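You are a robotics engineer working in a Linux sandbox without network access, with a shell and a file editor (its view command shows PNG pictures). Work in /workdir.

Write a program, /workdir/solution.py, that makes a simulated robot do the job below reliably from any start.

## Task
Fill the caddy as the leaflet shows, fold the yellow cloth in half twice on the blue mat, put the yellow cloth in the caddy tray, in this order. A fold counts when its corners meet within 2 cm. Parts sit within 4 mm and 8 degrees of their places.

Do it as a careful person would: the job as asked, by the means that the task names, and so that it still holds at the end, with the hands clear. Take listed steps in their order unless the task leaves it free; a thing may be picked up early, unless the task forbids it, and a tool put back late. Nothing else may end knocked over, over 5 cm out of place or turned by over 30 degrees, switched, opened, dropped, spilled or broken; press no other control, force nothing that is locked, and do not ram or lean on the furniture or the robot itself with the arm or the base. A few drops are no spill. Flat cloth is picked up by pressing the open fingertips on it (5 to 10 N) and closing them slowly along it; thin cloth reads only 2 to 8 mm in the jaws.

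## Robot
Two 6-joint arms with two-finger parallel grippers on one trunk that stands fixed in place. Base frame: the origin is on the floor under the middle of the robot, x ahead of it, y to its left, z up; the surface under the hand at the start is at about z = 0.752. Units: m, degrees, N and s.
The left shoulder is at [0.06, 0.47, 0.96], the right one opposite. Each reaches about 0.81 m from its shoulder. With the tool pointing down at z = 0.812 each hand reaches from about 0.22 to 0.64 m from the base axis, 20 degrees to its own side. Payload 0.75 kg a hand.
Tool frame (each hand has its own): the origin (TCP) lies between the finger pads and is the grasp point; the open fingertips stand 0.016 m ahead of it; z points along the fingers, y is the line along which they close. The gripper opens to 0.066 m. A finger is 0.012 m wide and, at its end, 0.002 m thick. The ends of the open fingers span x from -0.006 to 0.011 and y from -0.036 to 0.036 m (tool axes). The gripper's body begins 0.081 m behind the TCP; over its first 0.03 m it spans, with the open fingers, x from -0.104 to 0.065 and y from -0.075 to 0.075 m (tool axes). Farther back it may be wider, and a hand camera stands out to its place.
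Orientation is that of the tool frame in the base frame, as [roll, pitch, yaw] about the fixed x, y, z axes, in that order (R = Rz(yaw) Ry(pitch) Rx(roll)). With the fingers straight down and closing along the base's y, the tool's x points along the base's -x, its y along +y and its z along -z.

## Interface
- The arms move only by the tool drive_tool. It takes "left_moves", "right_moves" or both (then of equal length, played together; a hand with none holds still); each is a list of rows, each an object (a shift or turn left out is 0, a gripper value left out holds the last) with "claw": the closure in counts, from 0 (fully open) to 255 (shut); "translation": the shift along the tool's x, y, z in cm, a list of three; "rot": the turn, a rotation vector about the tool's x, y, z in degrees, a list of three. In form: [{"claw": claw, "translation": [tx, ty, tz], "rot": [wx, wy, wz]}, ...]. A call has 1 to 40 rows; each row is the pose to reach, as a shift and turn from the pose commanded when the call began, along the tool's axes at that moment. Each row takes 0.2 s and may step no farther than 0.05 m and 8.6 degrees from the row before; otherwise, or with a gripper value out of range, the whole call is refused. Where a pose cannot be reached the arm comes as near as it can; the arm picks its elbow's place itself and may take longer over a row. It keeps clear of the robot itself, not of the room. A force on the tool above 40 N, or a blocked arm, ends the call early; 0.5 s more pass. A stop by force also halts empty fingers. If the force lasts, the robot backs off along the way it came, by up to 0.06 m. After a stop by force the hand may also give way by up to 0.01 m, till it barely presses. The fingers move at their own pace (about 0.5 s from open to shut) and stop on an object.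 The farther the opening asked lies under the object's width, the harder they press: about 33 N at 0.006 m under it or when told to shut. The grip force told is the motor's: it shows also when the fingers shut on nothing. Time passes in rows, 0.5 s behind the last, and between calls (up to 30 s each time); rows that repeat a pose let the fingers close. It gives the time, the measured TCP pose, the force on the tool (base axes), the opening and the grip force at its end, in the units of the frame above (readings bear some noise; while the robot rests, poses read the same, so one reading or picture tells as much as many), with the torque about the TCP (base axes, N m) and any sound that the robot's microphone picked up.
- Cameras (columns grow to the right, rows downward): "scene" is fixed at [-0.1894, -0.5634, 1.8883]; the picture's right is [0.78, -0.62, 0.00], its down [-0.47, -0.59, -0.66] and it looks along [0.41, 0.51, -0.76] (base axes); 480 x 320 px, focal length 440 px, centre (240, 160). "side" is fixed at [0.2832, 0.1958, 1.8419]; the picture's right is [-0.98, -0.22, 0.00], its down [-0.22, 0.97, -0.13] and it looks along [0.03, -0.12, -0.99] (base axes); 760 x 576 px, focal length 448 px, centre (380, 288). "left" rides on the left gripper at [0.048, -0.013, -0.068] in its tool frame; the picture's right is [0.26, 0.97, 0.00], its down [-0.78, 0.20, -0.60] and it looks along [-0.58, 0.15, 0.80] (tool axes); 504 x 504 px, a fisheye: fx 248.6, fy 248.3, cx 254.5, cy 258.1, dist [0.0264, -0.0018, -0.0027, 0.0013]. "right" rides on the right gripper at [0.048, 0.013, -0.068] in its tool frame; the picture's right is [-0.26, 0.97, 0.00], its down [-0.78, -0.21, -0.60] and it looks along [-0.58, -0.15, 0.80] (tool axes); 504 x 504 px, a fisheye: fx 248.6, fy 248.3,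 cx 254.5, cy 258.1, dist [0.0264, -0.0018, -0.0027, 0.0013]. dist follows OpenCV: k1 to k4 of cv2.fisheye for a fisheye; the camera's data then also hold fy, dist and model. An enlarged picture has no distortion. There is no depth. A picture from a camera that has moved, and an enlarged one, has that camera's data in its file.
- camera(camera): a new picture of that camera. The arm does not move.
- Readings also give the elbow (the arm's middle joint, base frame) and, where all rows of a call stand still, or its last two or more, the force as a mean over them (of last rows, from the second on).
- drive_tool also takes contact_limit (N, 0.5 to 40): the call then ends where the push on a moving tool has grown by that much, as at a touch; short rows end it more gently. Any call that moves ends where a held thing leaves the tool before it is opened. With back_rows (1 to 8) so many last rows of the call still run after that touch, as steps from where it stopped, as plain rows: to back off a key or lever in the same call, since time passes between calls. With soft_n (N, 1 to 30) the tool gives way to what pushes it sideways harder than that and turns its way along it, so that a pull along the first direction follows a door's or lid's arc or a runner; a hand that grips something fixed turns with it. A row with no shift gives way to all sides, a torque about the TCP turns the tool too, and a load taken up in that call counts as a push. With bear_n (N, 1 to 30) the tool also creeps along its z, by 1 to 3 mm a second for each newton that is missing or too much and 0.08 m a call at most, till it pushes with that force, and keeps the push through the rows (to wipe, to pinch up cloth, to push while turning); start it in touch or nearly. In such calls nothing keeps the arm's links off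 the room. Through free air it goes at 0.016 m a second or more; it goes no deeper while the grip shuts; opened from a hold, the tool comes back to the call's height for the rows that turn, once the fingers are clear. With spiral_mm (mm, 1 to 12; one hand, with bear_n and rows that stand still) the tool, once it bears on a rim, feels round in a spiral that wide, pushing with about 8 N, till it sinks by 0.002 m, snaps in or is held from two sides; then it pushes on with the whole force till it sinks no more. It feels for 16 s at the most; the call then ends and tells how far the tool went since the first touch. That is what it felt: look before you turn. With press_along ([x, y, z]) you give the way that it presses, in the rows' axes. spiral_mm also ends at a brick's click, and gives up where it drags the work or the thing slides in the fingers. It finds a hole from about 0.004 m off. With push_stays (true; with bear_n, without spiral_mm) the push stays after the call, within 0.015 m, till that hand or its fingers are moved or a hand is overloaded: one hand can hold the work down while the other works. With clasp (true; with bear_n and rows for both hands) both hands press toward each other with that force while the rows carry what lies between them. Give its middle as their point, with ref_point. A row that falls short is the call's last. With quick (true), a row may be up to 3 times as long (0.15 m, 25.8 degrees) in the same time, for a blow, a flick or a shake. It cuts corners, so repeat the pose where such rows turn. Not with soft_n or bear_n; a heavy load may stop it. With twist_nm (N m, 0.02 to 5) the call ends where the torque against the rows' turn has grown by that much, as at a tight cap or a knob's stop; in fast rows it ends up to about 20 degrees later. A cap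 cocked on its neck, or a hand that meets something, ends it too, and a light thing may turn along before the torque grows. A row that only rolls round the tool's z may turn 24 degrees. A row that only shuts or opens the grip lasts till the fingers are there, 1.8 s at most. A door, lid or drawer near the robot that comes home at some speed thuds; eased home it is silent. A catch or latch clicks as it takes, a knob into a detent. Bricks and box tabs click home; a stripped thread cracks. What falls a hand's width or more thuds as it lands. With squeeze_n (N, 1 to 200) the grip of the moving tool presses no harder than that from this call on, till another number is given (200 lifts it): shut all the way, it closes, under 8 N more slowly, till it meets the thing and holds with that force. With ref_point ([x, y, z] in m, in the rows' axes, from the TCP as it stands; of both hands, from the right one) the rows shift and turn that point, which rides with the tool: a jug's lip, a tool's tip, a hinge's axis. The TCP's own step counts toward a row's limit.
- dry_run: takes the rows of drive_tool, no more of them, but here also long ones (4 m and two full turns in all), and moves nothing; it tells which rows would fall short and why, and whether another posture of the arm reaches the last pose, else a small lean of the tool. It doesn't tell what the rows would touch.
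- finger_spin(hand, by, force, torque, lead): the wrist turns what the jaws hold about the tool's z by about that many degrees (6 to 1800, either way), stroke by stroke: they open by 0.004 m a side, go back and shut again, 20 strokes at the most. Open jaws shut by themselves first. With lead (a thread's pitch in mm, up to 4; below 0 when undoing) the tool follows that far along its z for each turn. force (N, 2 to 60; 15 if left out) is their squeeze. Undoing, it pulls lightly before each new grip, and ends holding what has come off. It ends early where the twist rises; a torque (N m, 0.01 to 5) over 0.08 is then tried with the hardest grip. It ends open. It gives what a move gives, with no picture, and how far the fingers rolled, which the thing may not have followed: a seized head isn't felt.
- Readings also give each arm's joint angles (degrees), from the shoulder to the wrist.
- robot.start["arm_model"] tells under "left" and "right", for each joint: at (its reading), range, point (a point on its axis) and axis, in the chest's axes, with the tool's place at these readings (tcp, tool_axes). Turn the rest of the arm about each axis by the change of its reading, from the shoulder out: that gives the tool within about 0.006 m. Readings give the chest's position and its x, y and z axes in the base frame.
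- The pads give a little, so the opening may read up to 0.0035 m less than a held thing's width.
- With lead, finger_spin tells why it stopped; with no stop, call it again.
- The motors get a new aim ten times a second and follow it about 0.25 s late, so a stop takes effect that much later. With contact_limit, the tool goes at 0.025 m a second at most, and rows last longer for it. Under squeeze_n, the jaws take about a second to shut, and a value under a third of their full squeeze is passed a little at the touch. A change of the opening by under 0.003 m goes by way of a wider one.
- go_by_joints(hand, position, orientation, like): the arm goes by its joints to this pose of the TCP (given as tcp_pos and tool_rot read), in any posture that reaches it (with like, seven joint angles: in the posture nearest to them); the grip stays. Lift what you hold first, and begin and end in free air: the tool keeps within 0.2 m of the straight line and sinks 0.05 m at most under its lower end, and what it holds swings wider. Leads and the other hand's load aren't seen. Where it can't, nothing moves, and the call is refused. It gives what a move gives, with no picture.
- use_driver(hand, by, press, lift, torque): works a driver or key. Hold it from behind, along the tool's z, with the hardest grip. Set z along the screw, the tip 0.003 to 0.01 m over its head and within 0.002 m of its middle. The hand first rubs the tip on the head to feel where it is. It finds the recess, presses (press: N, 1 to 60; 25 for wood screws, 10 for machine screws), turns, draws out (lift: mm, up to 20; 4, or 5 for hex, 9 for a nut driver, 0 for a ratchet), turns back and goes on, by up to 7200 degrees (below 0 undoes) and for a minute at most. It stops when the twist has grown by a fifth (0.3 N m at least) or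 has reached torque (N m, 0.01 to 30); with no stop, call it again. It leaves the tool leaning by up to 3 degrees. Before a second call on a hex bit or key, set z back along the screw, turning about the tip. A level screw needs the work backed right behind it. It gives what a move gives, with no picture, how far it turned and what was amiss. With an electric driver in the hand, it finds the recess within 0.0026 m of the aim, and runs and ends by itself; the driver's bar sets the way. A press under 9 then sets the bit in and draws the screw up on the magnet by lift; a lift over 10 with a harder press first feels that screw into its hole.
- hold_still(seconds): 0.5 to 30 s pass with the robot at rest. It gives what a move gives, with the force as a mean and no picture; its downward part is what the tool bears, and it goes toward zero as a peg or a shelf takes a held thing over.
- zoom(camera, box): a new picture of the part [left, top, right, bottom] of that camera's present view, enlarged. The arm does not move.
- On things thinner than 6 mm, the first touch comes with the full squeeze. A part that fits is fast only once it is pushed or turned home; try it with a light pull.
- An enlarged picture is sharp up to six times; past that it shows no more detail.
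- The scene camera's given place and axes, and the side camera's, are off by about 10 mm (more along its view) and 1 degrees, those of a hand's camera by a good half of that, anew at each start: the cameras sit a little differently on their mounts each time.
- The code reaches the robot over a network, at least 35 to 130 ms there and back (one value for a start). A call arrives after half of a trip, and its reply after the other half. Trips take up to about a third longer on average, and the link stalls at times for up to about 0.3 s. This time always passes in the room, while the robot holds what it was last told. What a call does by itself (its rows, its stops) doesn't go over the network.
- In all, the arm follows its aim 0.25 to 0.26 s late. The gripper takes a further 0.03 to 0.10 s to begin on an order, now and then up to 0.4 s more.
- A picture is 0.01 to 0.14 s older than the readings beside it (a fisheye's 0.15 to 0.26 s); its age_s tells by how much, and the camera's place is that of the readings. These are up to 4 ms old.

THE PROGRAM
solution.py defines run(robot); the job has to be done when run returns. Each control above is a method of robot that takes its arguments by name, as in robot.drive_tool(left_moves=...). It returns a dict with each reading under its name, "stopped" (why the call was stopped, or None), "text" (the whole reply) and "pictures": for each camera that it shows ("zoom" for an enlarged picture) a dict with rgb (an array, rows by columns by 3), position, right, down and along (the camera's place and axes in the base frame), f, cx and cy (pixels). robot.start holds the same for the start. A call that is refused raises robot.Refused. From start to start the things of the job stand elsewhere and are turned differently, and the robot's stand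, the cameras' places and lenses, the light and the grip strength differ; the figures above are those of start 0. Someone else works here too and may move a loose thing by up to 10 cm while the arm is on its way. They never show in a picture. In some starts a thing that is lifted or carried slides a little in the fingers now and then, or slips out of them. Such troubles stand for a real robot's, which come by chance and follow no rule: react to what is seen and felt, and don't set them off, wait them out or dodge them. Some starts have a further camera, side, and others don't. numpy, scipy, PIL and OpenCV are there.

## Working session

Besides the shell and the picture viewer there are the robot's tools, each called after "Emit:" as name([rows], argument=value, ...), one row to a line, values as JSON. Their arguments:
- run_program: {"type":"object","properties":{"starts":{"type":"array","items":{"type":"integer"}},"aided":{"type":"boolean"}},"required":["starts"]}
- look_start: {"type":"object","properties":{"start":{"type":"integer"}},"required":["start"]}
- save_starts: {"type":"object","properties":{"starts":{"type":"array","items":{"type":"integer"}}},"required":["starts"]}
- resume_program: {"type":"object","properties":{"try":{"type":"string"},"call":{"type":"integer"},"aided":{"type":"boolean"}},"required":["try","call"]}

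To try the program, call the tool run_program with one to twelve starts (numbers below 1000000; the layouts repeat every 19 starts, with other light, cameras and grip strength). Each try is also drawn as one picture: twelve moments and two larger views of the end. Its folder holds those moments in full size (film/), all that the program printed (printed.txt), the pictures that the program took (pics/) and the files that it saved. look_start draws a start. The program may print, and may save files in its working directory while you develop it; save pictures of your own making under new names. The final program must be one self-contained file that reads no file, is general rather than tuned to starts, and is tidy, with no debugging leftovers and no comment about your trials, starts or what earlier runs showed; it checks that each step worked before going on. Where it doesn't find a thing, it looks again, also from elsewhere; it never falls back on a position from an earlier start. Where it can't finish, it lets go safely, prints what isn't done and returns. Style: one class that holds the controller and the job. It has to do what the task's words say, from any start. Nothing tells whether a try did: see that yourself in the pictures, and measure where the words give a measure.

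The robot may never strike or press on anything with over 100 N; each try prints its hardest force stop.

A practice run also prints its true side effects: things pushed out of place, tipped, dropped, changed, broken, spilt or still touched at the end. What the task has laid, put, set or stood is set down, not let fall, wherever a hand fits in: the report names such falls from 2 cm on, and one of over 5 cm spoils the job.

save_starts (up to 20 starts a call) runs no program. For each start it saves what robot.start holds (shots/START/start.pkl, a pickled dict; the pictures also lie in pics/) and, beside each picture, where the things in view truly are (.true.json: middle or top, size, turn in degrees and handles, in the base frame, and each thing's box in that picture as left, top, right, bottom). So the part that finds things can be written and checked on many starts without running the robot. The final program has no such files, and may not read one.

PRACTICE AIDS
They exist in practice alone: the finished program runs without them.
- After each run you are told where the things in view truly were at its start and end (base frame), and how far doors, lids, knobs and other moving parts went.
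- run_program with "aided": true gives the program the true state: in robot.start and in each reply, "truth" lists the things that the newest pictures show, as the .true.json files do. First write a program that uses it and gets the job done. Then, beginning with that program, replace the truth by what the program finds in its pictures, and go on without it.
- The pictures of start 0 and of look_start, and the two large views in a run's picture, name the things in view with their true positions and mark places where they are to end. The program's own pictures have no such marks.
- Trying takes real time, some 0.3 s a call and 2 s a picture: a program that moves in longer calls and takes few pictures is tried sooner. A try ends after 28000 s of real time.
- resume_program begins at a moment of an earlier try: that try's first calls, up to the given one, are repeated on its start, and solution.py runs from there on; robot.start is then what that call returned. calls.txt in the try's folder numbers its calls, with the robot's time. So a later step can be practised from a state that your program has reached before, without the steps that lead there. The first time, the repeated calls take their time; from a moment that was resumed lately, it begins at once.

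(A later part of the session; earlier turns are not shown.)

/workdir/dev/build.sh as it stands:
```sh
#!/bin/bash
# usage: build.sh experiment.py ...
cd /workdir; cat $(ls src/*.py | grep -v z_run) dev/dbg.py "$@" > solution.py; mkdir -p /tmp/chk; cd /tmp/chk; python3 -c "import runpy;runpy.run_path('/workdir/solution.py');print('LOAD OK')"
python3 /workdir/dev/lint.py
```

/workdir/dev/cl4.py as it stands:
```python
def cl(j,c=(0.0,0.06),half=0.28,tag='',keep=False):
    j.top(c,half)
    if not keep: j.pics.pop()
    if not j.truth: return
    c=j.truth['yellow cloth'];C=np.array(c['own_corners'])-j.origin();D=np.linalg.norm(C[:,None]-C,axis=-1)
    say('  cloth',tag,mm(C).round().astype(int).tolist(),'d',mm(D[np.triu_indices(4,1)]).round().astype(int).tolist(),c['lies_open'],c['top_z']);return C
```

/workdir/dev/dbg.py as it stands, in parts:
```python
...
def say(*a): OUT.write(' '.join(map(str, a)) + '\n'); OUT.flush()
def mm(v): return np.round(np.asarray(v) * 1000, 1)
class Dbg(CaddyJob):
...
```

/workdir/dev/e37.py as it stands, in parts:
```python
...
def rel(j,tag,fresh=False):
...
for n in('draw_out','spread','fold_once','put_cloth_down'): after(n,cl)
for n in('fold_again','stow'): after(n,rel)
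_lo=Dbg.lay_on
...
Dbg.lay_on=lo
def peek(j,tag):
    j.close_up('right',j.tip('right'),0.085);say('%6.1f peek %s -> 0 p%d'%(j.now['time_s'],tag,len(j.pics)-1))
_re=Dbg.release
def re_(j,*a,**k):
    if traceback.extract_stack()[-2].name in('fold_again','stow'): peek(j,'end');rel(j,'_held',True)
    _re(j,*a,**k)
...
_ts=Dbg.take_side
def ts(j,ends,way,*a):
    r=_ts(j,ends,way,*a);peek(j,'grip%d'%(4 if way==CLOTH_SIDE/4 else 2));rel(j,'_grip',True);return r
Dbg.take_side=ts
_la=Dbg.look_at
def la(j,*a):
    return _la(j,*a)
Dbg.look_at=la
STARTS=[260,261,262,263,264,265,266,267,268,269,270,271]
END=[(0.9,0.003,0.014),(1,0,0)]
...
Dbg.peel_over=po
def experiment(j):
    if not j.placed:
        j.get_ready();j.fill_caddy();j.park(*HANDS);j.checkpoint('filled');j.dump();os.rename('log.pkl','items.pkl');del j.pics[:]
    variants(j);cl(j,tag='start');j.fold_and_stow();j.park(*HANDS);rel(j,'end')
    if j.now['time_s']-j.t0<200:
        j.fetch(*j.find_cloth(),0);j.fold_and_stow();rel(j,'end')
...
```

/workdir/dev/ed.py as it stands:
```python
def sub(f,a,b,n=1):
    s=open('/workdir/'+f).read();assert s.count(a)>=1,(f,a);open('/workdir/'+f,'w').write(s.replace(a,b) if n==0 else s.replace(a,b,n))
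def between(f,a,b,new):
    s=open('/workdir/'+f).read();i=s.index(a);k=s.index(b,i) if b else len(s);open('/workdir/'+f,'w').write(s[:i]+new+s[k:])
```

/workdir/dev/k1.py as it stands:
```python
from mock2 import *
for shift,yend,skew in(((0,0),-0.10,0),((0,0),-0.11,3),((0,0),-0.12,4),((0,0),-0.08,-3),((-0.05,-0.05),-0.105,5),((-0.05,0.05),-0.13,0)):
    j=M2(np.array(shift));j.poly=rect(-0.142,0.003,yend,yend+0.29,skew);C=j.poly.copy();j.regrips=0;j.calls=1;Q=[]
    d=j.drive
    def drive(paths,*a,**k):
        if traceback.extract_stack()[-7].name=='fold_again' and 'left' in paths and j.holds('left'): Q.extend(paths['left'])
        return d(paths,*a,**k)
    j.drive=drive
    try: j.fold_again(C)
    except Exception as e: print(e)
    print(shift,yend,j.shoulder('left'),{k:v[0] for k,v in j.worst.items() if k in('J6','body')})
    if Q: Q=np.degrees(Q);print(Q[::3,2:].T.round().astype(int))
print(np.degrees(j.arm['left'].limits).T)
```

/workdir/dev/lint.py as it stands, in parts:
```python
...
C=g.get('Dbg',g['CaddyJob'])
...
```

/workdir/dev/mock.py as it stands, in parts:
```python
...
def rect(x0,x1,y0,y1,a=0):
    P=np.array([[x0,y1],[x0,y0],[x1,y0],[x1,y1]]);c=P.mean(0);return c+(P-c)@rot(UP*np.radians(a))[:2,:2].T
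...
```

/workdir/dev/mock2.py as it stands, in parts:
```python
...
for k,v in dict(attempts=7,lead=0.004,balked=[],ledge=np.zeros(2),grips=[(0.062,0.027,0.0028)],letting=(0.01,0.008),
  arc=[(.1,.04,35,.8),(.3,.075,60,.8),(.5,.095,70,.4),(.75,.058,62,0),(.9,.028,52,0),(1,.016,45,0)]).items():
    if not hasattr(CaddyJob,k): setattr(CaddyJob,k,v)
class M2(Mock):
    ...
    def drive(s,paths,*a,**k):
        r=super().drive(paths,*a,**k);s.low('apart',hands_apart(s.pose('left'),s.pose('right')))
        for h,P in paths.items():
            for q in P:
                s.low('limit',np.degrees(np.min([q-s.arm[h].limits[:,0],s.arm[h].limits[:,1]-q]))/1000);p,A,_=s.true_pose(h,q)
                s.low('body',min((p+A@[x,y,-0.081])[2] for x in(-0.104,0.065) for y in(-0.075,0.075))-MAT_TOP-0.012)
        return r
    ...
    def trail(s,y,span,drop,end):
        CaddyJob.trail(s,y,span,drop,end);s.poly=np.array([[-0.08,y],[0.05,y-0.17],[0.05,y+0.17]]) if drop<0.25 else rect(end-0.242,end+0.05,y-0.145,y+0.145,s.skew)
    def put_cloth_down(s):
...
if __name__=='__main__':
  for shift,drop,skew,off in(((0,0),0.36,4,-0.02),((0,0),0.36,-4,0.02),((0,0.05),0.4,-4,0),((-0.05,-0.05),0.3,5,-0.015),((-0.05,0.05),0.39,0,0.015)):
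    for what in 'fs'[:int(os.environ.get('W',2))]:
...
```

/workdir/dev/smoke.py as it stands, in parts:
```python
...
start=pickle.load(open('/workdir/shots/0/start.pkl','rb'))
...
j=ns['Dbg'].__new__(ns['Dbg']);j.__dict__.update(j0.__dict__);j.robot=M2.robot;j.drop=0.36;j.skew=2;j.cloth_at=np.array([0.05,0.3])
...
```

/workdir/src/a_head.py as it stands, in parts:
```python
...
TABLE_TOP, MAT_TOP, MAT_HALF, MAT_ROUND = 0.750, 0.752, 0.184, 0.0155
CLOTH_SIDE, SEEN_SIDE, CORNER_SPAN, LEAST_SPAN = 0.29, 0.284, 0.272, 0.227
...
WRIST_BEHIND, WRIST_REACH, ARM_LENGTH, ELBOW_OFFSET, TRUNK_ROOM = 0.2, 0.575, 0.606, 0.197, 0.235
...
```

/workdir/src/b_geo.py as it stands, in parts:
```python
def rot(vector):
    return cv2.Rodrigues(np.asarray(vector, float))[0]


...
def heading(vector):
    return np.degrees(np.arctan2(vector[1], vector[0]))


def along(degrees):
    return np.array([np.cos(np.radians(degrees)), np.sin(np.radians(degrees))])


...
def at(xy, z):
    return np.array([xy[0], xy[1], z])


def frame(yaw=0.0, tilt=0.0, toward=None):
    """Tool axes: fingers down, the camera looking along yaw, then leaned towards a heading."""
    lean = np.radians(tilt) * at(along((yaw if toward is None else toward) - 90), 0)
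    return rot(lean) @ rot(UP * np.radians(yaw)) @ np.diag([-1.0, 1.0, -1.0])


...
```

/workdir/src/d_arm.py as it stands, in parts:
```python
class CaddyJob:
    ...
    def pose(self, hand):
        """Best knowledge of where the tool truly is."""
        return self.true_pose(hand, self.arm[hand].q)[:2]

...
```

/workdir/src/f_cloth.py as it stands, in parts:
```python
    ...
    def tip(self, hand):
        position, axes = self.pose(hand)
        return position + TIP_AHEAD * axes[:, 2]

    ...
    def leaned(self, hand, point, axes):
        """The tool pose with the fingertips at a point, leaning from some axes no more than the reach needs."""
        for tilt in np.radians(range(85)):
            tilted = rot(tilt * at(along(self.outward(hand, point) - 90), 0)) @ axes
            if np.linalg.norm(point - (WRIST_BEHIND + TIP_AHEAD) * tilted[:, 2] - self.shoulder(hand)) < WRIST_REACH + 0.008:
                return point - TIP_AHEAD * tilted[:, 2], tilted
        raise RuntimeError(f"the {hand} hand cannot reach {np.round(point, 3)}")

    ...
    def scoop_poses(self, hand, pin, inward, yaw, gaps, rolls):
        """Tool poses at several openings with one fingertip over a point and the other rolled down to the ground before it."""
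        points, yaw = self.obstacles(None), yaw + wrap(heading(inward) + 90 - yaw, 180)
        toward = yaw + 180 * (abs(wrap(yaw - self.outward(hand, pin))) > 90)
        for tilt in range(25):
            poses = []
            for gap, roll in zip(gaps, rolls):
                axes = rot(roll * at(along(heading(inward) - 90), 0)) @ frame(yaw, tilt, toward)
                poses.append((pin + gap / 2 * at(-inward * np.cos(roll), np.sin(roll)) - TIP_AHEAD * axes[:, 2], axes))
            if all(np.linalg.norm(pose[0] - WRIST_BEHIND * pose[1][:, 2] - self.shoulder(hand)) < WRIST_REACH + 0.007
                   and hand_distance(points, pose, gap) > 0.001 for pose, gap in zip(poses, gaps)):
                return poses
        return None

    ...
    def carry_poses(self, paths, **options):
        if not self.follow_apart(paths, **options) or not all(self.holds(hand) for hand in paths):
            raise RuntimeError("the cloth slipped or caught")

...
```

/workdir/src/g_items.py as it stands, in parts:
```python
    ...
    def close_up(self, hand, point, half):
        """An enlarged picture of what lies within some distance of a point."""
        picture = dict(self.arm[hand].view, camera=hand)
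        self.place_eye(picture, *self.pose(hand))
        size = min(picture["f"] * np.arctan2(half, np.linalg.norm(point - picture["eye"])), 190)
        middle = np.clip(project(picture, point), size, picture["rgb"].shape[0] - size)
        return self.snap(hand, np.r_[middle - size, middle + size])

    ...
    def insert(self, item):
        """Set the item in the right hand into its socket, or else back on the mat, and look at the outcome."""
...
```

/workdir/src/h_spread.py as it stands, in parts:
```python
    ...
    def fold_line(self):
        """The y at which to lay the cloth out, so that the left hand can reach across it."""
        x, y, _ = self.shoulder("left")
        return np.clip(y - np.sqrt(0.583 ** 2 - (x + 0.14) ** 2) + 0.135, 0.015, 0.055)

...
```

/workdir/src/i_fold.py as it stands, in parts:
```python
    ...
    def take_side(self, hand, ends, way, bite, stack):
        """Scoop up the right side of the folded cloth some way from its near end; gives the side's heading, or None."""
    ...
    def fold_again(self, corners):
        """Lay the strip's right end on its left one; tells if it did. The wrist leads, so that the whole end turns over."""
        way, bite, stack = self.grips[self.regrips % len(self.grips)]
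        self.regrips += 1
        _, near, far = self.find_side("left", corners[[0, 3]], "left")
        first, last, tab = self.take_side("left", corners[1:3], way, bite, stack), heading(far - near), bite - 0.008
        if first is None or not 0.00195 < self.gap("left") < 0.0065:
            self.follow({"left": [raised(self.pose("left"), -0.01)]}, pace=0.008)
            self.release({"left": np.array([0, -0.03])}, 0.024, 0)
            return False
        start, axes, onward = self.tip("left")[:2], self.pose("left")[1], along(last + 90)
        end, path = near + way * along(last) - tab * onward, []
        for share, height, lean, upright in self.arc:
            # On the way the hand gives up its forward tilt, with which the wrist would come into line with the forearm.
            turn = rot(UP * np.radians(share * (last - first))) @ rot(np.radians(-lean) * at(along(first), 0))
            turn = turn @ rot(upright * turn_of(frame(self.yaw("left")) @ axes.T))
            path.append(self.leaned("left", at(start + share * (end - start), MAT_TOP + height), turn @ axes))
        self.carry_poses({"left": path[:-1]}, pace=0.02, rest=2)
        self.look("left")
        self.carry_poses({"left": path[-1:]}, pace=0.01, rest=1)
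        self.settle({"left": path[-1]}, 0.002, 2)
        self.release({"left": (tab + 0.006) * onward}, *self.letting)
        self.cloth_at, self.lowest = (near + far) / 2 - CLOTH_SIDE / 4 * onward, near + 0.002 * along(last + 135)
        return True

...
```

```bash
cd /workdir; cat > /tmp/e.py <<'EOF'
import sys;sys.path.insert(0,'dev')
from ed import sub
s=open('src/i_fold.py').read()
a=s.index('        start, axes, onward = self.tip("left")[:2]');b=s.index('        self.carry_poses({"left": path[:-1]}')
s=s[:a]+'''        start, first, onward = self.tip("left")[:2], self.yaw("left"), along(last + 90)
        end, tilt, path = near + way * along(last) - tab * onward, np.degrees(np.arcsin(self.pose("left")[1][:2, 2] @ along(first))), []
        # On the way the hand gives up some of its forward tilt, with which the wrist would come into line with the forearm.
        for share, height, lean, kept in self.arc:
            yaw = first + share * (last - first)
            path.append(self.leaned("left", at(start + share * (end - start), MAT_TOP + height),
                                    rot(np.radians(-lean) * at(along(yaw), 0)) @ frame(yaw, kept * tilt)))
'''+s[b:]
open('src/i_fold.py','w').write(s)
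sub('src/i_fold.py','''        first, last, tab = self.take_side("left", corners[1:3], way, bite, stack), heading(far - near), bite - 0.008
        if first is None or not''','''        last, tab = heading(far - near), bite - 0.008
        if self.take_side("left", corners[1:3], way, bite, stack) is None or not''')
sub('src/f_cloth.py','< WRIST_REACH + 0.007\n','< WRIST_REACH + 0.007 + 0.0004 * tilt\n')
sub('src/h_spread.py','+ 0.135, 0.015, 0.055)','+ 0.148, 0.015, 0.07)')
sub('dev/mock2.py','[(.1,.04,35,.8),(.3,.075,60,.8),(.5,.095,70,.4),(.75,.058,62,0),(.9,.028,52,0),(1,.016,45,0)]','[(.1,.04,30,.2),(.3,.075,55,.2),(.5,.095,65,.6),(.75,.058,58,1),(.9,.028,48,1),(1,.016,42,1)]')
sub('dev/mock2.py',"for x in(-0.104,0.065) for y in(-0.075,0.075))","for x,y in((-0.104,0.035),(0.065,0.035),(0.025,0.075),(-0.025,0.075)) for y in(y,-y))")
sub('dev/k1.py','((0,0),-0.08,-3)','((0,0),-0.065,-3)')
EOF
python3 /tmp/e.py; python3 dev/k1.py; sed -i 's/(0,0),0.36,4,-0.02/(0,0),0.36,-4,-0.025/;s/(0,0),0.36,-4,0.02/(0,0),0.36,4,0.025/' dev/mock2.py; python3 dev/mock2.py
```

```text
   take left 2 0 tilt 22 yaw 0;(0, 0) -0.1 [-0.41  0.43  0.96] {'J6': 24.935, 'body': 0.014}
[[ 49  66  78  87 100 111 125 134 136 136 137 138 140]
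 [-21 -11   6  33  73 104 127 139 138 137 136 131 121]
 [ 66  49  36  29  26  35  44  43  36  35  31  31  28]
 [ 71  67  53  27 -15 -47 -72 -87 -93 -93 -95 -93 -83]]
   take left 2 3 tilt 21 yaw -12;(0, 0) -0.11 [-0.41  0.43  0.96] {'J6': 23.628, 'body': 0.014}
[[ 48  62  71  79  93 106 121 132 135 136 137 139 141]
 [-19  -5  14  38  68  95 119 137 141 141 143 139 129]
 [ 62  49  41  37  35  40  45  42  35  34  29  30  26]
 [ 58  50  35  14 -16 -43 -66 -85 -93 -93 -96 -95 -85]]
   take left 2 4 tilt 19 yaw -26;(0, 0) -0.12 [-0.41  0.43  0.96] {'J6': 22.706, 'body': 0.016}
[[ 46  56  62  68  82  95 111 125 133 133 135 136 139 139]
 [-14   1  19  37  59  80 103 121 134 136 138 141 134 121]
 [ 60  53  50  50  46  48  49  43  35  33  30  28  28  23]
 [ 41  32  19   5 -15 -34 -55 -74 -86 -88 -91 -92 -90 -75]]
   take left 2 -3 tilt 8 yaw -3;(0, 0) -0.065 [-0.41  0.43  0.96] {'J6': 32.205, 'body': 0.023}
[[ 53  71  84  95 105 114 121 125 125 125 126 127 127]
 [ -6   4  21  48  78  95  97  92  86  83  80  75  68]
 [ 70  52  39  32  36  47  53  48  43  41  39  41  43]
 [ 57  50  33   6 -26 -48 -58 -61 -59 -57 -56 -54 -45]]
   take left 2 6 tilt 23 yaw -24;the left hand cannot reach [-0.1   0.17  0.78]
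(-0.05, -0.05) -0.105 [-0.36  0.48  0.96] {'J6': 35.191, 'body': 0.013}
[[  45   56   64   69   86   98  115  128  137  139]
 [ -19   -5   14   34   60   87  115  140  161  168]
 [  60   50   45   44   38   41   41   41   39   35]
 [  51   43   30   14  -10  -35  -60  -81  -98 -105]]
   take left 2 0 tilt 6 yaw 0;(-0.05, 0.05) -0.13 [-0.36  0.38  0.96] {'J6': 25.188, 'body': 0.024}
[[ 55  75  89 102 113 123 131 134 135 136 136 138 138]
 [ -3   5  20  51  89 107 108 102  97  94  91  85  75]
 [ 71  51  35  26  29  43  50  46  41  38  36  38  39]
 [ 63  57  42   9 -31 -55 -64 -67 -65 -64 -62 -59 -47]]
[[-175. -104.    2. -175. -105. -175.]
 [ 175.   70.  178.  175.  126.  175.]]
FAIL the cloth does not lie folded twice in the tray ['<module>', 'fold_and_stow']
(0, 0) {'limit': (0.008, 'fold_once.take_ends.take_tip.scoop')}
ok s 135 0.058
(0, 0) {'limit': (0.008, 'fold_once.take_ends.take_tip.scoop')}
FAIL the cloth does not lie folded twice in the tray ['<module>', 'fold_and_stow']
(0, 0) {'limit': (0.008, 'fold_once.take_ends.take_tip.scoop')}
ok s 135 0.058
(0, 0) {'limit': (0.008, 'fold_once.take_ends.take_tip.scoop')}
   take left 2 -4 tilt 11 yaw -4;   take left 2 -4 tilt 11 yaw -4;   take left 4 -3 tilt 11 yaw -3;   take right 4 0 tilt 11 yaw 0;ok f 389 0.015
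(0, 0.05) {'room': (0.002, 'fold_once.lay_down.carry'), 'limit': (0.007, 'fold_again.take_side.scoop')}
ok s 133 0.015
(0, 0.05) {'room': (0.002, 'fold_once.lay_down.carry'), 'limit': (0.008, 'take_tip.scoop')}
   take left 2 6 tilt 19 yaw -24;   take left 2 5 tilt 18 yaw -25;   take right 4 6 tilt 11 yaw 6;ok f 394 0.07
(-0.05, -0.05) {'apart': (0.011, 'fold_once.stretch.carry'), 'limit': (0.004, 'fold_again.take_side.scoop')}
ok s 137 0.07
(-0.05, -0.05) {'apart': (0.011, 'fold_once.stretch.carry')}
   take left 2 0 tilt 6 yaw 0;   take left 2 0 tilt 6 yaw 0;   take left 4 1 tilt 11 yaw 1;   take right 4 0 tilt 11 yaw 0;ok f 367 0.015
(-0.05, 0.05) {'limit': (0.009, 'fold_again.release')}
ok s 133 0.015
(-0.05, 0.05) {'limit': (0.008, 'take_tip.scoop')}
```

```bash
cd /workdir; cat > /tmp/e.py <<'EOF'
import sys;sys.path.insert(0,'dev')
from ed import sub
sub('src/i_fold.py','frame(yaw, kept * tilt)','frame(yaw, min(tilt, most))')
sub('src/i_fold.py','lean, kept in','lean, most in')
sub('dev/mock2.py','[(.1,.04,30,.2),(.3,.075,55,.2),(.5,.095,65,.6),(.75,.058,58,1),(.9,.028,48,1),(1,.016,42,1)]','[(.1,.04,30,5),(.3,.075,55,5),(.5,.095,65,12),(.75,.058,58,17),(.9,.028,48,17),(1,.016,42,17)]')
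sub('dev/mock2.py',"rect(end-0.242,end+0.05,y-0.145,y+0.145,s.skew)","rect(end-0.242,end+0.05,y+s.off-0.145,y+s.off+0.145,s.skew)")
EOF
python3 /tmp/e.py; python3 dev/k1.py | grep -A2 take; W=1 python3 dev/mock2.py
```

```text
   take left 2 0 tilt 22 yaw 0;(0, 0) -0.1 [-0.41  0.43  0.96] {'J6': 24.104, 'body': 0.017}
[[ 49  66  78  87 100 111 124 131 133 133 134 135 136]
 [-21 -11   5  32  73 104 124 128 124 123 120 116 105]
--
   take left 2 3 tilt 21 yaw -12;(0, 0) -0.11 [-0.41  0.43  0.96] {'J6': 25.195, 'body': 0.017}
[[ 48  62  72  80  94 106 120 130 133 134 135 137 138]
 [-19  -6  13  37  68  95 117 128 129 129 130 126 114]
--
   take left 2 4 tilt 19 yaw -26;(0, 0) -0.12 [-0.41  0.43  0.96] {'J6': 23.582, 'body': 0.017}
[[ 46  56  63  69  83  95 112 124 132 132 134 135 138 138]
 [-14   1  19  37  60  81 103 119 128 130 132 134 127 113]
--
   take left 2 -3 tilt 8 yaw -3;(0, 0) -0.065 [-0.41  0.43  0.96] {'J6': 26.841, 'body': 0.023}
[[ 53  73  86  98 108 117 122 125 125 125 126 127 127]
 [ -6   3  19  50  84 100 100  92  86  83  80  75  68]
--
   take left 2 6 tilt 23 yaw -24;(-0.05, -0.05) -0.105 [-0.36  0.48  0.96] {'J6': 18.735, 'body': 0.017}
[[ 45  57  64  70  86  99 116 129 136 137 138 139 143 143]
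 [-19  -5  14  34  61  88 116 135 149 151 154 157 151 140]
--
   take left 2 0 tilt 6 yaw 0;(-0.05, 0.05) -0.13 [-0.36  0.38  0.96] {'J6': 21.88, 'body': 0.024}
[[ 55  75  90 103 115 124 131 134 135 136 136 138 138]
 [ -3   4  18  51  94 111 109 102  97  94  91  85  75]
   take left 2 -4 tilt 22 yaw -4;   take left 2 -4 tilt 22 yaw -4;   take left 4 -3 tilt 11 yaw -3;   take right 4 0 tilt 11 yaw 0;ok f 328 0.058
(0, 0) {'limit': (0.003, 'fold_again.take_side.scoop')}
   take left 2 4 tilt 11 yaw 4;   take left 2 4 tilt 11 yaw 4;   take left 4 4 tilt 11 yaw 4;   take right 4 0 tilt 11 yaw 0;ok f 331 0.058
(0, 0) {'limit': (0.007, 'fold_again.take_side.scoop')}
   take left 2 -4 tilt 11 yaw -4;   take left 2 -4 tilt 11 yaw -4;   take left 4 -3 tilt 11 yaw -3;   take right 4 0 tilt 11 yaw 0;ok f 389 0.015
(0, 0.05) {'room': (0.002, 'fold_once.lay_down.carry'), 'limit': (0.007, 'fold_again.take_side.scoop')}
   take left 2 5 tilt 18 yaw -25;   take left 2 5 tilt 18 yaw -25;   take right 4 5 tilt 11 yaw 5;ok f 329 0.07
(-0.05, -0.05) {'apart': (0.011, 'fold_once.stretch.carry'), 'limit': (0.004, 'fold_again.take_side.scoop')}
   take left 2 0 tilt 6 yaw 0;   take left 2 0 tilt 6 yaw 0;   take left 4 1 tilt 11 yaw 1;   take right 4 0 tilt 11 yaw 0;ok f 328 0.015
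(-0.05, 0.05) {'limit': (0.009, 'fold_again.release')}
```

```bash
cd /workdir; python3 - <<'EOF'
s=open('dev/e37.py').read()
a=s.index("STARTS=");b=s.index("def experiment")
s=s[:a]+'''STARTS=[272,273,274,275,276,277,278,279,280,281,282,283]
ARCS={'A':[(.1,.04,30,5),(.3,.075,55,5),(.5,.095,65,12),(.75,.058,58,17),(.9,.028,48,17),(1,.016,42,17)],
 'B':[(.1,.04,20,5),(.3,.075,35,5),(.5,.095,42,5),(.75,.058,42,12),(.9,.028,34,17),(1,.016,28,17)]}
def variants(j):
    m=re.search(r'start(\\d+)',os.getcwd());n=int(m.group(1));k=STARTS.index(n) if n in STARTS else n%12
    w=[0.05,0.062,0.072][k%3];s=0.0028;j.grips=[(w,0.027,s),(w+0.005,0.028,s+0.0007),(w-0.005,0.03,s+0.0007)];j.lead=0.004
    a='AB'[k//3%2];j.arc=ARCS[a];j.letting=[(0.01,0.008),(0.014,0.001)][k//6]
    say('VARIANT',n,'way',w,a,j.letting)
'''+s[b:]
s=s.replace('''def peek(j,tag):
    j.close_up('right',j.tip('right'),0.085)''','''def peek(j,tag,h):
    j.close_up(h,j.tip(h),0.085)''')
s=s.replace('''    if traceback.extract_stack()[-2].name in('fold_again','stow'): peek(j,'end');rel(j,'_held',True)''','''    w=traceback.extract_stack()[-2].name;h=list(a[0])[0]
    if w in('fold_again','draw_folded'): peek(j,'end%d'%(2 if w=='fold_again' else 4),h);C=rel(j,'_held',True);say('TIP',mm(j.tip(h)),None if C is None else mm(C[0]))''')
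s=s.replace('''def ts(j,ends,way,*a):
    r=_ts(j,ends,way,*a);peek(j,'grip%d'%(4 if way==CLOTH_SIDE/4 else 2))''','''def ts(j,h,ends,way,*a):
    r=_ts(j,h,ends,way,*a);peek(j,'grip%d'%(4 if way==CLOTH_SIDE/4 else 2),h)''')
s=s.replace('''_la=Dbg.look_at
def la(j,*a):
    return _la(j,*a)
Dbg.look_at=la
''','''_lk=Dbg.look
def lk(j,*a):
    r=_lk(j,*a)
    if traceback.extract_stack()[-2].name=='fold_again': say('%6.1f peek pre -> 0 p%d'%(j.now['time_s'],len(j.pics)-1))
    return r
Dbg.look=lk
''')
s=s.replace("for n in('fold_again','stow')","for n in('fold_again','draw_folded')")
open('dev/e38.py','w').write(s)
EOF
dev/build.sh dev/cl4.py dev/e38.py; N=3500 python3 dev/smoke.py cl4.py e38.py 2>&1 | cut -c1-150 | grep -v "look\|SEEN\|shots" | tail -50
```

```text
LOAD OK
name? glob 1883
REL one L (12,0,17) R (-2,-24,16)
 226.8 even_corner right -> 3 p35
 226.8 folded -> (True, [288.0, 144.0, 290.0, 144.0], 1.4) p35
 246.4 scoop left -> (True, [-82.0, -89.0], 92, 'tilt', 20, 0.002, 0, 'slip', [-5, -2, -1, -1, -2, -2], (0.028, 0.0035)) p37
 246.4 peek grip2 -> 0 p38
REL _grip L (12,0,17) R (-2,-24,16)
 252.4 peek pre -> 0 p39
 254.0 peek end2 -> 0 p40
REL _held L (12,0,17) R (-2,-24,16)
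TIP [-91.3 181.6 768. ] [-147.  200.  753.]
  cloth fold_again [[-147, 199, 753], [-135, 199, 755], [-147, 188, 760], [-145, 212, 770]] d [12, 13, 22, 17, 22, 26] 0 0
REL fold_again (12,0,2) (0,-11,7) (2,13,17) max 26
 259.0 peek whole2 -> 0 p42
REL raw (12,0,2) (0,-11,7) (2,13,17) max 26
 268.4 stroke left -> [-6, 10] p45
REL raw (12,0,2) (0,-11,7) (2,13,17) max 26
 271.2 even_corner left -> 3 p47
 271.2 folded -> (True, [143.0, 143.0, 144.0, 143.0], 0.0) p47
 284.2 scoop left -> (True, [-70.0, 56.0], 92, 'tilt', 11, 0.002, 0, 'slip', [-5, -2, -1, -1, -2, -2], (0.021, 0.0055)) p48
 284.2 peek grip4 -> 0 p49
REL _grip (12,0,2) (0,-11,7) (2,13,17) max 26
 287.0 peek end4 -> 0 p50
REL _held (12,0,2) (0,-11,7) (2,13,17) max 26
TIP [-71.2 -41.9 767. ] [-146.6  198.9  753. ]
  cloth draw_folded [[-145, 96, 753], [-133, 96, 755], [-145, 85, 760], [-143, 109, 770]] d [12, 13, 22, 17, 22, 26] 0 0
REL draw_folded (12,0,2) (0,-11,7) (2,13,17) max 26
 295.0 locate_caddy -> ([-37.3, -308.1, 750.0], np.float64(-0.37)) p51
 308.6 scoop right -> (True, [-73.0, -50.0], 90, 'tilt', 11, 0.002, 0, 'slip', [-5, -2, -1, -1, -2, -2], (0.021, 0.0055)) p52
 308.6 peek grip4 -> 0 p53
REL _grip (12,0,2) (0,-11,7) (2,13,17) max 26
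 314.6 peek end4 -> 0 p54
REL _held (12,0,2) (0,-11,7) (2,13,17) max 26
TIP [ -65.7 -373.3  767. ] [-145.4   95.9  753. ]
  cloth draw_folded [[-138, -236, 753], [-126, -236, 755], [-138, -246, 760], [-136, -222, 770]] d [12, 13, 22, 17, 22, 26] 0 0
REL draw_folded (12,0,2) (0,-11,7) (2,13,17) max 26
 318.8 peek whole2 -> 0 p56
REL raw (12,0,2) (0,-11,7) (2,13,17) max 26
 328.0 stroke right -> [-2, 6] p59
REL raw (12,0,2) (0,-11,7) (2,13,17) max 26
 330.6 even_corner right -> 3 p61
 330.6 folded -> (True, [143.0, 144.0, 145.0, 138.0], 0.0) p61
  cloth end [[-138, -236, 753], [-126, -236, 755], [-138, -246, 760], [-136, -222, 770]] d [12, 13, 22, 17, 22, 26] 0 0
REL end (12,0,2) (0,-11,7) (2,13,17) max 26
ERR x
^
  File "/workdir/dev/smoke.py", line 35, in drive_tool
    def drive_tool(s,**k): raise SystemError('first move')
                           ^^^^^^^^^^^^^^^^^^^^^^^^^^^^^^^
SystemError: first move
```

Emit:
run_program(starts=[272,273,274,275,276,277,278,279,280,281,282,283], aided=true)

```text
start 272: the program ran to its end; ended at 840 s after 485 calls; force stops 0; side effects: none; picture: runs/048_start272/film.png
truly, at the start (base frame, m): screen mist bottle middle [0.436, 0.314, 0.806], turned 14.0 degrees; dusting brush middle [0.35, 0.345, 0.796], turned 71.0 degrees; swab box middle [0.427, 0.429, 0.79], turned -172.0 degrees; lens pen middle [0.49, 0.274, 0.796], turned -92.0 degrees; dropper bottle middle [0.278, 0.436, 0.793], turned -10.0 degrees; yellow cloth middle [0.563, 0.367, 0.765], its own corners [[0.469, 0.422, 0.751], [0.485, 0.323, 0.751], [0.628, 0.254, 0.751], [0.522, 0.437, 0.754]], 27% lying open; blue mat top [0.47, 0.04, 0.752], turned -90.0 degrees; caddy tray top [0.405, -0.27, 0.754], turned -90.0 degrees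; cleaning caddy middle [0.433, -0.27, 0.767], turned -90.0 degrees
truly, at the end (base frame, m): screen mist bottle middle [0.532, -0.194, 0.81], turned -46.0 degrees; dusting brush middle [0.533, -0.238, 0.8], turned 40.0 degrees; swab box middle [0.533, -0.279, 0.794], turned 90.0 degrees; lens pen middle [0.534, -0.314, 0.8], turned 89.0 degrees; dropper bottle middle [0.534, -0.35, 0.797], turned -25.0 degrees; yellow cloth middle [0.448, 0.106, 0.755], its own corners [[0.351, 0.257, 0.751], [0.45, 0.235, 0.753], [0.433, -0.034, 0.774], [0.328, -0.033, 0.757]], 64% lying open; blue mat top [0.47, 0.04, 0.752], turned -90.0 degrees; caddy tray top [0.405, -0.27, 0.754], turned -90.0 degrees; cleaning caddy middle [0.433, -0.27, 0.767], turned -90.0 degrees; leaflet middle [0.81, 0.065, 0.883], turned -83.0 degrees

start 273: the program ran to its end; ended at 805 s after 430 calls; force stops 0; side effects: none; picture: runs/048_start273/film.png
truly, at the start (base frame, m): screen mist bottle middle [0.328, 0.137, 0.808], turned -43.0 degrees; dusting brush middle [0.274, 0.294, 0.796], turned -72.0 degrees; swab box middle [0.334, 0.259, 0.79], turned -111.0 degrees; lens pen middle [0.464, 0.374, 0.796], turned -89.0 degrees; dropper bottle middle [0.396, 0.298, 0.793], turned 156.0 degrees; yellow cloth middle [0.565, 0.364, 0.767], its own corners [[0.459, 0.415, 0.759], [0.502, 0.349, 0.751], [0.641, 0.293, 0.751], [0.637, 0.472, 0.751]], 27% lying open; blue mat top [0.47, 0.04, 0.752], turned -90.0 degrees; caddy tray top [0.405, -0.27, 0.754], turned -90.0 degrees; cleaning caddy middle [0.433, -0.27, 0.767], turned -90.0 degrees
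truly, at the end (base frame, m): screen mist bottle middle [0.532, -0.194, 0.81], turned -74.0 degrees; dusting brush middle [0.531, -0.237, 0.8], turned -74.0 degrees; swab box middle [0.531, -0.279, 0.794], turned -180.0 degrees; lens pen middle [0.531, -0.316, 0.8], turned -104.0 degrees; dropper bottle middle [0.531, -0.351, 0.797], turned 142.0 degrees; yellow cloth middle [0.382, 0.013, 0.768], its own corners [[0.406, -0.092, 0.753], [0.391, 0.023, 0.753], [0.388, 0.141, 0.753], [0.374, 0.021, 0.753]], 24% lying open; blue mat top [0.47, 0.04, 0.752], turned -90.0 degrees; caddy tray top [0.404, -0.27, 0.754], turned -90.0 degrees; cleaning caddy middle [0.432, -0.27, 0.767], turned -90.0 degrees

start 274: the program ran to its end; ended at 827 s after 463 calls; force stops 0; side effects: none; picture: runs/048_start274/film.png
truly, at the start (base frame, m): screen mist bottle middle [0.318, 0.285, 0.806], turned -52.0 degrees; dusting brush middle [0.434, 0.362, 0.796], turned 101.0 degrees; swab box middle [0.309, 0.443, 0.79], turned -109.0 degrees; lens pen middle [0.374, 0.301, 0.796], turned -69.0 degrees; dropper bottle middle [0.351, 0.185, 0.795], turned -131.0 degrees; yellow cloth middle [0.582, 0.351, 0.767], its own corners [[0.47, 0.416, 0.751], [0.478, 0.311, 0.751], [0.663, 0.248, 0.751], [0.667, 0.454, 0.751]], 38% lying open; blue mat top [0.47, 0.04, 0.752], turned -90.0 degrees; caddy tray top [0.405, -0.27, 0.754], turned -90.0 degrees; cleaning caddy middle [0.433, -0.27, 0.767], turned -90.0 degrees
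truly, at the end (base frame, m): screen mist bottle middle [0.532, -0.195, 0.81], turned -112.0 degrees; dusting brush middle [0.533, -0.237, 0.8], turned 85.0 degrees; swab box middle [0.533, -0.277, 0.794], turned 179.0 degrees; lens pen middle [0.532, -0.316, 0.8], turned -69.0 degrees; dropper bottle middle [0.533, -0.349, 0.797], turned -146.0 degrees; yellow cloth middle [0.492, 0.116, 0.766], its own corners [[0.428, 0.106, 0.753], [0.495, -0.076, 0.758], [0.425, 0.092, 0.754], [0.515, 0.277, 0.766]], 30% lying open; blue mat top [0.47, 0.04, 0.752], turned -90.0 degrees; caddy tray top [0.405, -0.27, 0.754], turned -90.0 degrees; cleaning caddy middle [0.433, -0.27, 0.767], turned -90.0 degrees; leaflet middle [0.784, 0.016, 0.883], turned -89.0 degrees

start 275: the program ran to its end; ended at 880 s after 480 calls; force stops 0; side effects: none; picture: runs/048_start275/film.png
truly, at the start (base frame, m): screen mist bottle middle [0.329, 0.314, 0.806], turned 25.0 degrees; dusting brush middle [0.288, 0.4, 0.796], turned -148.0 degrees; swab box middle [0.272, 0.264, 0.79], turned 23.0 degrees; lens pen middle [0.276, 0.343, 0.796], turned -79.0 degrees; dropper bottle middle [0.355, 0.259, 0.793], turned 159.0 degrees; yellow cloth middle [0.568, 0.346, 0.768], its own corners [[0.46, 0.405, 0.753], [0.487, 0.303, 0.751], [0.605, 0.237, 0.751], [0.634, 0.371, 0.788]], 29% lying open; blue mat top [0.47, 0.04, 0.752], turned -90.0 degrees; caddy tray top [0.405, -0.27, 0.754], turned -90.0 degrees; cleaning caddy middle [0.433, -0.27, 0.767], turned -90.0 degrees
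truly, at the end (base frame, m): screen mist bottle middle [0.532, -0.194, 0.81], turned -21.0 degrees; dusting brush middle [0.531, -0.238, 0.8], turned -148.0 degrees; swab box middle [0.531, -0.279, 0.794], turned 0.0 degrees; lens pen middle [0.531, -0.316, 0.8], turned -79.0 degrees; dropper bottle middle [0.532, -0.351, 0.797], turned 144.0 degrees; yellow cloth middle [0.49, 0.104, 0.761], its own corners [[0.485, 0.292, 0.752], [0.396, 0.151, 0.756], [0.471, -0.084, 0.757], [0.414, 0.058, 0.755]], 40% lying open; blue mat top [0.47, 0.04, 0.752], turned -90.0 degrees; caddy tray top [0.404, -0.269, 0.754], turned -90.0 degrees; cleaning caddy middle [0.432, -0.27, 0.767], turned -90.0 degrees; leaflet middle [0.853, 0.04, 0.883], turned -94.0 degrees

start 276: the program ran to its end; ended at 781 s after 428 calls; force stops 2, the hardest at 40 N; side effects: none; picture: runs/048_start276/film.png
truly, at the start (base frame, m): screen mist bottle middle [0.403, 0.138, 0.808], turned -22.0 degrees; dusting brush middle [0.422, 0.327, 0.796], turned 44.0 degrees; swab box middle [0.335, 0.204, 0.792], turned -7.0 degrees; lens pen middle [0.332, 0.379, 0.796], turned -97.0 degrees; dropper bottle middle [0.283, 0.397, 0.793], turned 42.0 degrees; yellow cloth middle [0.556, 0.401, 0.768], its own corners [[0.439, 0.462, 0.751], [0.469, 0.364, 0.751], [0.645, 0.335, 0.751], [0.61, 0.493, 0.751]], 33% lying open; blue mat top [0.47, 0.09, 0.752], turned -90.0 degrees; caddy tray top [0.405, -0.22, 0.754], turned -90.0 degrees; cleaning caddy middle [0.433, -0.22, 0.767], turned -90.0 degrees
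truly, at the end (base frame, m): screen mist bottle middle [0.533, -0.144, 0.81], turned -68.0 degrees; dusting brush middle [0.533, -0.187, 0.8], turned -2.0 degrees; swab box middle [0.532, -0.229, 0.794], turned -90.0 degrees; lens pen middle [0.532, -0.267, 0.8], turned -112.0 degrees; dropper bottle middle [0.532, -0.301, 0.797], turned 12.0 degrees; yellow cloth middle [0.378, -0.04, 0.77], its own corners [[0.401, -0.091, 0.753], [0.342, -0.119, 0.755], [0.272, -0.093, 0.751], [0.37, 0.027, 0.753]], 23% lying open; blue mat top [0.47, 0.09, 0.752], turned -90.0 degrees; caddy tray top [0.405, -0.22, 0.754], turned -90.0 degrees; cleaning caddy middle [0.433, -0.22, 0.767], turned -90.0 degrees

start 277: the program ran to its end; ended at 907 s after 514 calls; force stops 0; side effects: none; picture: runs/048_start277/film.png
truly, at the start (base frame, m): screen mist bottle middle [0.392, 0.364, 0.806], turned -75.0 degrees; dusting brush middle [0.398, 0.25, 0.796], turned 111.0 degrees; swab box middle [0.37, 0.425, 0.79], turned -139.0 degrees; lens pen middle [0.278, 0.266, 0.796], turned -86.0 degrees; dropper bottle middle [0.353, 0.07, 0.795], turned -131.0 degrees; yellow cloth middle [0.51, 0.315, 0.771], its own corners [[0.427, 0.397, 0.751], [0.447, 0.278, 0.751], [0.562, 0.232, 0.751], [0.518, 0.426, 0.756]], 24% lying open; blue mat top [0.42, -0.01, 0.752], turned -90.0 degrees; caddy tray top [0.355, -0.32, 0.754], turned -90.0 degrees; cleaning caddy middle [0.383, -0.32, 0.767], turned -90.0 degrees
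truly, at the end (base frame, m): screen mist bottle middle [0.481, -0.241, 0.81], turned -133.0 degrees; dusting brush middle [0.484, -0.284, 0.8], turned 98.0 degrees; swab box middle [0.486, -0.326, 0.794], turned -178.0 degrees; lens pen middle [0.487, -0.363, 0.8], turned -66.0 degrees; dropper bottle middle [0.487, -0.397, 0.797], turned -161.0 degrees; yellow cloth middle [0.361, -0.04, 0.772], its own corners [[0.393, -0.186, 0.753], [0.408, -0.003, 0.761], [0.365, 0.105, 0.753], [0.364, 0.015, 0.753]], 28% lying open; blue mat top [0.42, -0.01, 0.752], turned -90.0 degrees; caddy tray top [0.357, -0.322, 0.754], turned -88.0 degrees; cleaning caddy middle [0.385, -0.321, 0.767], turned -88.0 degrees

start 278: the program ran to its end; ended at 805 s after 467 calls; force stops 0; side effects: none; picture: runs/048_start278/film.png
truly, at the start (base frame, m): screen mist bottle middle [0.416, 0.317, 0.806], turned -24.0 degrees; dusting brush middle [0.297, 0.366, 0.796], turned 112.0 degrees; swab box middle [0.29, 0.263, 0.79], turned 45.0 degrees; lens pen middle [0.397, 0.414, 0.796], turned -84.0 degrees; dropper bottle middle [0.339, 0.253, 0.793], turned -88.0 degrees; yellow cloth middle [0.555, 0.346, 0.768], its own corners [[0.446, 0.407, 0.751], [0.489, 0.307, 0.751], [0.615, 0.236, 0.751], [0.535, 0.402, 0.789]], 30% lying open; blue mat top [0.47, 0.04, 0.752], turned -90.0 degrees; caddy tray top [0.405, -0.27, 0.754], turned -90.0 degrees; cleaning caddy middle [0.433, -0.27, 0.767], turned -90.0 degrees
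truly, at the end (base frame, m): screen mist bottle middle [0.532, -0.194, 0.81], turned -85.0 degrees; dusting brush middle [0.532, -0.238, 0.8], turned 81.0 degrees; swab box middle [0.532, -0.278, 0.794], turned 1.0 degrees; lens pen middle [0.532, -0.314, 0.8], turned -99.0 degrees; dropper bottle middle [0.532, -0.35, 0.797], turned -87.0 degrees; yellow cloth middle [0.484, 0.097, 0.762], its own corners [[0.476, -0.059, 0.79], [0.421, 0.101, 0.765], [0.526, 0.266, 0.76], [0.365, 0.094, 0.759]], 37% lying open; blue mat top [0.47, 0.04, 0.752], turned -90.0 degrees; caddy tray top [0.405, -0.27, 0.754], turned -90.0 degrees; cleaning caddy middle [0.433, -0.27, 0.767], turned -90.0 degrees; leaflet middle [0.87, 0.011, 0.883], turned -105.0 degrees

start 279: the program ran to its end; ended at 920 s after 520 calls; force stops 0; side effects: none; picture: runs/048_start279/film.png
truly, at the start (base frame, m): screen mist bottle middle [0.331, 0.254, 0.806], turned 138.0 degrees; dusting brush middle [0.508, 0.267, 0.796], turned 159.0 degrees; swab box middle [0.498, 0.455, 0.79], turned 104.0 degrees; lens pen middle [0.394, 0.408, 0.796], turned -72.0 degrees; dropper bottle middle [0.303, 0.373, 0.793], turned 66.0 degrees; yellow cloth middle [0.566, 0.36, 0.768], its own corners [[0.461, 0.435, 0.751], [0.49, 0.326, 0.751], [0.638, 0.261, 0.751], [0.625, 0.441, 0.751]], 28% lying open; blue mat top [0.47, 0.04, 0.752], turned -90.0 degrees; caddy tray top [0.405, -0.27, 0.754], turned -90.0 degrees; cleaning caddy middle [0.433, -0.27, 0.767], turned -90.0 degrees
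truly, at the end (base frame, m): screen mist bottle middle [0.531, -0.195, 0.81], turned 93.0 degrees; dusting brush middle [0.531, -0.239, 0.8], turned 127.0 degrees; swab box middle [0.532, -0.28, 0.794], turned 0.0 degrees; lens pen middle [0.532, -0.316, 0.8], turned -148.0 degrees; dropper bottle middle [0.532, -0.351, 0.797], turned 16.0 degrees; yellow cloth middle [0.513, 0.135, 0.765], its own corners [[0.461, 0.218, 0.78], [0.427, 0.145, 0.753], [0.471, -0.026, 0.757], [0.463, 0.092, 0.754]], 30% lying open; blue mat top [0.47, 0.04, 0.752], turned -90.0 degrees; caddy tray top [0.404, -0.271, 0.754], turned -90.0 degrees; cleaning caddy middle [0.432, -0.271, 0.767], turned -90.0 degrees; leaflet middle [0.833, 0.02, 0.883], turned -97.0 degrees

start 280: the program ran to its end; ended at 905 s after 500 calls; force stops 0; side effects: none; picture: runs/048_start280/film.png
truly, at the start (base frame, m): screen mist bottle middle [0.414, 0.452, 0.806], turned 158.0 degrees; dusting brush middle [0.274, 0.271, 0.796], turned -173.0 degrees; swab box middle [0.436, 0.187, 0.792], turned 39.0 degrees; lens pen middle [0.461, 0.359, 0.796], turned -87.0 degrees; dropper bottle middle [0.318, 0.34, 0.793], turned 135.0 degrees; yellow cloth middle [0.582, 0.351, 0.767], its own corners [[0.47, 0.416, 0.751], [0.478, 0.311, 0.751], [0.663, 0.248, 0.751], [0.667, 0.454, 0.751]], 38% lying open; blue mat top [0.47, 0.04, 0.752], turned -90.0 degrees; caddy tray top [0.405, -0.27, 0.754], turned -90.0 degrees; cleaning caddy middle [0.433, -0.27, 0.767], turned -90.0 degrees
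truly, at the end (base frame, m): screen mist bottle middle [0.534, -0.194, 0.81], turned 68.0 degrees; dusting brush middle [0.532, -0.238, 0.8], turned -160.0 degrees; swab box middle [0.533, -0.279, 0.794], turned 1.0 degrees; lens pen middle [0.533, -0.316, 0.8], turned -100.0 degrees; dropper bottle middle [0.533, -0.35, 0.797], turned 122.0 degrees; yellow cloth middle [0.464, 0.113, 0.757], its own corners [[0.478, 0.246, 0.787], [0.381, 0.237, 0.76], [0.34, -0.02, 0.753], [0.468, -0.036, 0.755]], 61% lying open; blue mat top [0.47, 0.04, 0.752], turned -90.0 degrees; caddy tray top [0.405, -0.27, 0.754], turned -90.0 degrees; cleaning caddy middle [0.433, -0.27, 0.767], turned -90.0 degrees; leaflet middle [0.802, -0.016, 0.883], turned -95.0 degrees

start 281: the program ran to its end; ended at 893 s after 490 calls; force stops 0; side effects: none; picture: runs/048_start281/film.png
truly, at the start (base frame, m): screen mist bottle middle [0.462, 0.282, 0.806], turned -56.0 degrees; dusting brush middle [0.377, 0.288, 0.796], turned -118.0 degrees; swab box middle [0.307, 0.398, 0.79], turned -170.0 degrees; lens pen middle [0.401, 0.347, 0.796], turned -97.0 degrees; dropper bottle middle [0.45, 0.367, 0.793], turned -108.0 degrees; yellow cloth middle [0.582, 0.351, 0.767], its own corners [[0.47, 0.416, 0.751], [0.478, 0.311, 0.751], [0.663, 0.248, 0.751], [0.667, 0.454, 0.751]], 38% lying open; blue mat top [0.47, 0.04, 0.752], turned -90.0 degrees; caddy tray top [0.405, -0.27, 0.754], turned -90.0 degrees; cleaning caddy middle [0.433, -0.27, 0.767], turned -90.0 degrees
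truly, at the end (base frame, m): screen mist bottle middle [0.536, -0.215, 0.81], turned -86.0 degrees; dusting brush middle [0.535, -0.259, 0.8], turned -163.0 degrees; swab box middle [0.535, -0.3, 0.794], turned 91.0 degrees; lens pen middle [0.537, -0.337, 0.8], turned -110.0 degrees; dropper bottle middle [0.536, -0.372, 0.797], turned -132.0 degrees; yellow cloth middle [0.447, 0.087, 0.755], its own corners [[0.327, -0.051, 0.754], [0.48, -0.061, 0.765], [0.441, 0.219, 0.76], [0.333, 0.236, 0.759]], 71% lying open; blue mat top [0.47, 0.04, 0.752], turned -90.0 degrees; caddy tray top [0.408, -0.292, 0.754], turned -89.0 degrees; cleaning caddy middle [0.436, -0.292, 0.767], turned -89.0 degrees; leaflet middle [0.842, -0.019, 0.883], turned -104.0 degrees

start 282: the program ran to its end; ended at 813 s after 441 calls; force stops 0; side effects: none; picture: runs/048_start282/film.png
truly, at the start (base frame, m): screen mist bottle middle [0.283, 0.348, 0.806], turned -101.0 degrees; dusting brush middle [0.416, 0.439, 0.796], turned 74.0 degrees; swab box middle [0.348, 0.409, 0.79], turned 115.0 degrees; lens pen middle [0.417, 0.339, 0.796], turned -67.0 degrees; dropper bottle middle [0.428, 0.259, 0.793], turned 25.0 degrees; yellow cloth middle [0.582, 0.351, 0.767], its own corners [[0.47, 0.416, 0.751], [0.478, 0.311, 0.751], [0.663, 0.248, 0.751], [0.667, 0.454, 0.751]], 38% lying open; blue mat top [0.47, 0.04, 0.752], turned -90.0 degrees; caddy tray top [0.405, -0.27, 0.754], turned -90.0 degrees; cleaning caddy middle [0.433, -0.27, 0.767], turned -90.0 degrees
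truly, at the end (base frame, m): screen mist bottle middle [0.532, -0.194, 0.81], turned -160.0 degrees; dusting brush middle [0.533, -0.237, 0.8], turned 14.0 degrees; swab box middle [0.533, -0.278, 0.794], turned -1.0 degrees; lens pen middle [0.533, -0.316, 0.8], turned -83.0 degrees; dropper bottle middle [0.533, -0.35, 0.797], turned -5.0 degrees; yellow cloth middle [0.443, 0.099, 0.755], its own corners [[0.435, -0.029, 0.754], [0.343, -0.033, 0.753], [0.324, 0.241, 0.752], [0.475, 0.246, 0.761]], 70% lying open; blue mat top [0.47, 0.04, 0.752], turned -90.0 degrees; caddy tray top [0.405, -0.27, 0.754], turned -90.0 degrees; cleaning caddy middle [0.433, -0.27, 0.767], turned -90.0 degrees; leaflet middle [0.826, 0.029, 0.883], turned -76.0 degrees

start 283: the program ran to its end; ended at 793 s after 491 calls; force stops 0; side effects: none; picture: runs/048_start283/film.png
truly, at the start (base frame, m): screen mist bottle middle [0.468, 0.25, 0.806], turned 37.0 degrees; dusting brush middle [0.417, 0.419, 0.796], turned -74.0 degrees; swab box middle [0.405, 0.296, 0.79], turned -64.0 degrees; lens pen middle [0.269, 0.305, 0.796], turned -76.0 degrees; dropper bottle middle [0.401, 0.344, 0.793], turned -160.0 degrees; yellow cloth middle [0.582, 0.351, 0.767], its own corners [[0.47, 0.416, 0.751], [0.478, 0.311, 0.751], [0.663, 0.248, 0.751], [0.667, 0.454, 0.751]], 38% lying open; blue mat top [0.47, 0.04, 0.752], turned -90.0 degrees; caddy tray top [0.405, -0.27, 0.754], turned -90.0 degrees; cleaning caddy middle [0.433, -0.27, 0.767], turned -90.0 degrees; leaflet middle [0.783, -0.06, 0.883], turned -95.0 degrees
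truly, at the end (base frame, m): screen mist bottle middle [0.532, -0.195, 0.81], turned -23.0 degrees; dusting brush middle [0.533, -0.238, 0.8], turned -104.0 degrees; swab box middle [0.532, -0.279, 0.794], turned -90.0 degrees; lens pen middle [0.533, -0.316, 0.8], turned -64.0 degrees; dropper bottle middle [0.532, -0.351, 0.797], turned 153.0 degrees; yellow cloth middle [0.417, 0.056, 0.767], its own corners [[0.321, 0.029, 0.757], [0.407, 0.149, 0.753], [0.412, 0.001, 0.759], [0.453, -0.006, 0.753]], 27% lying open; blue mat top [0.47, 0.04, 0.752], turned -90.0 degrees; caddy tray top [0.405, -0.272, 0.754], turned -90.0 degrees; cleaning caddy middle [0.433, -0.272, 0.767], turned -90.0 degrees; leaflet middle [0.783, -0.06, 0.883], turned -95.0 degrees
```

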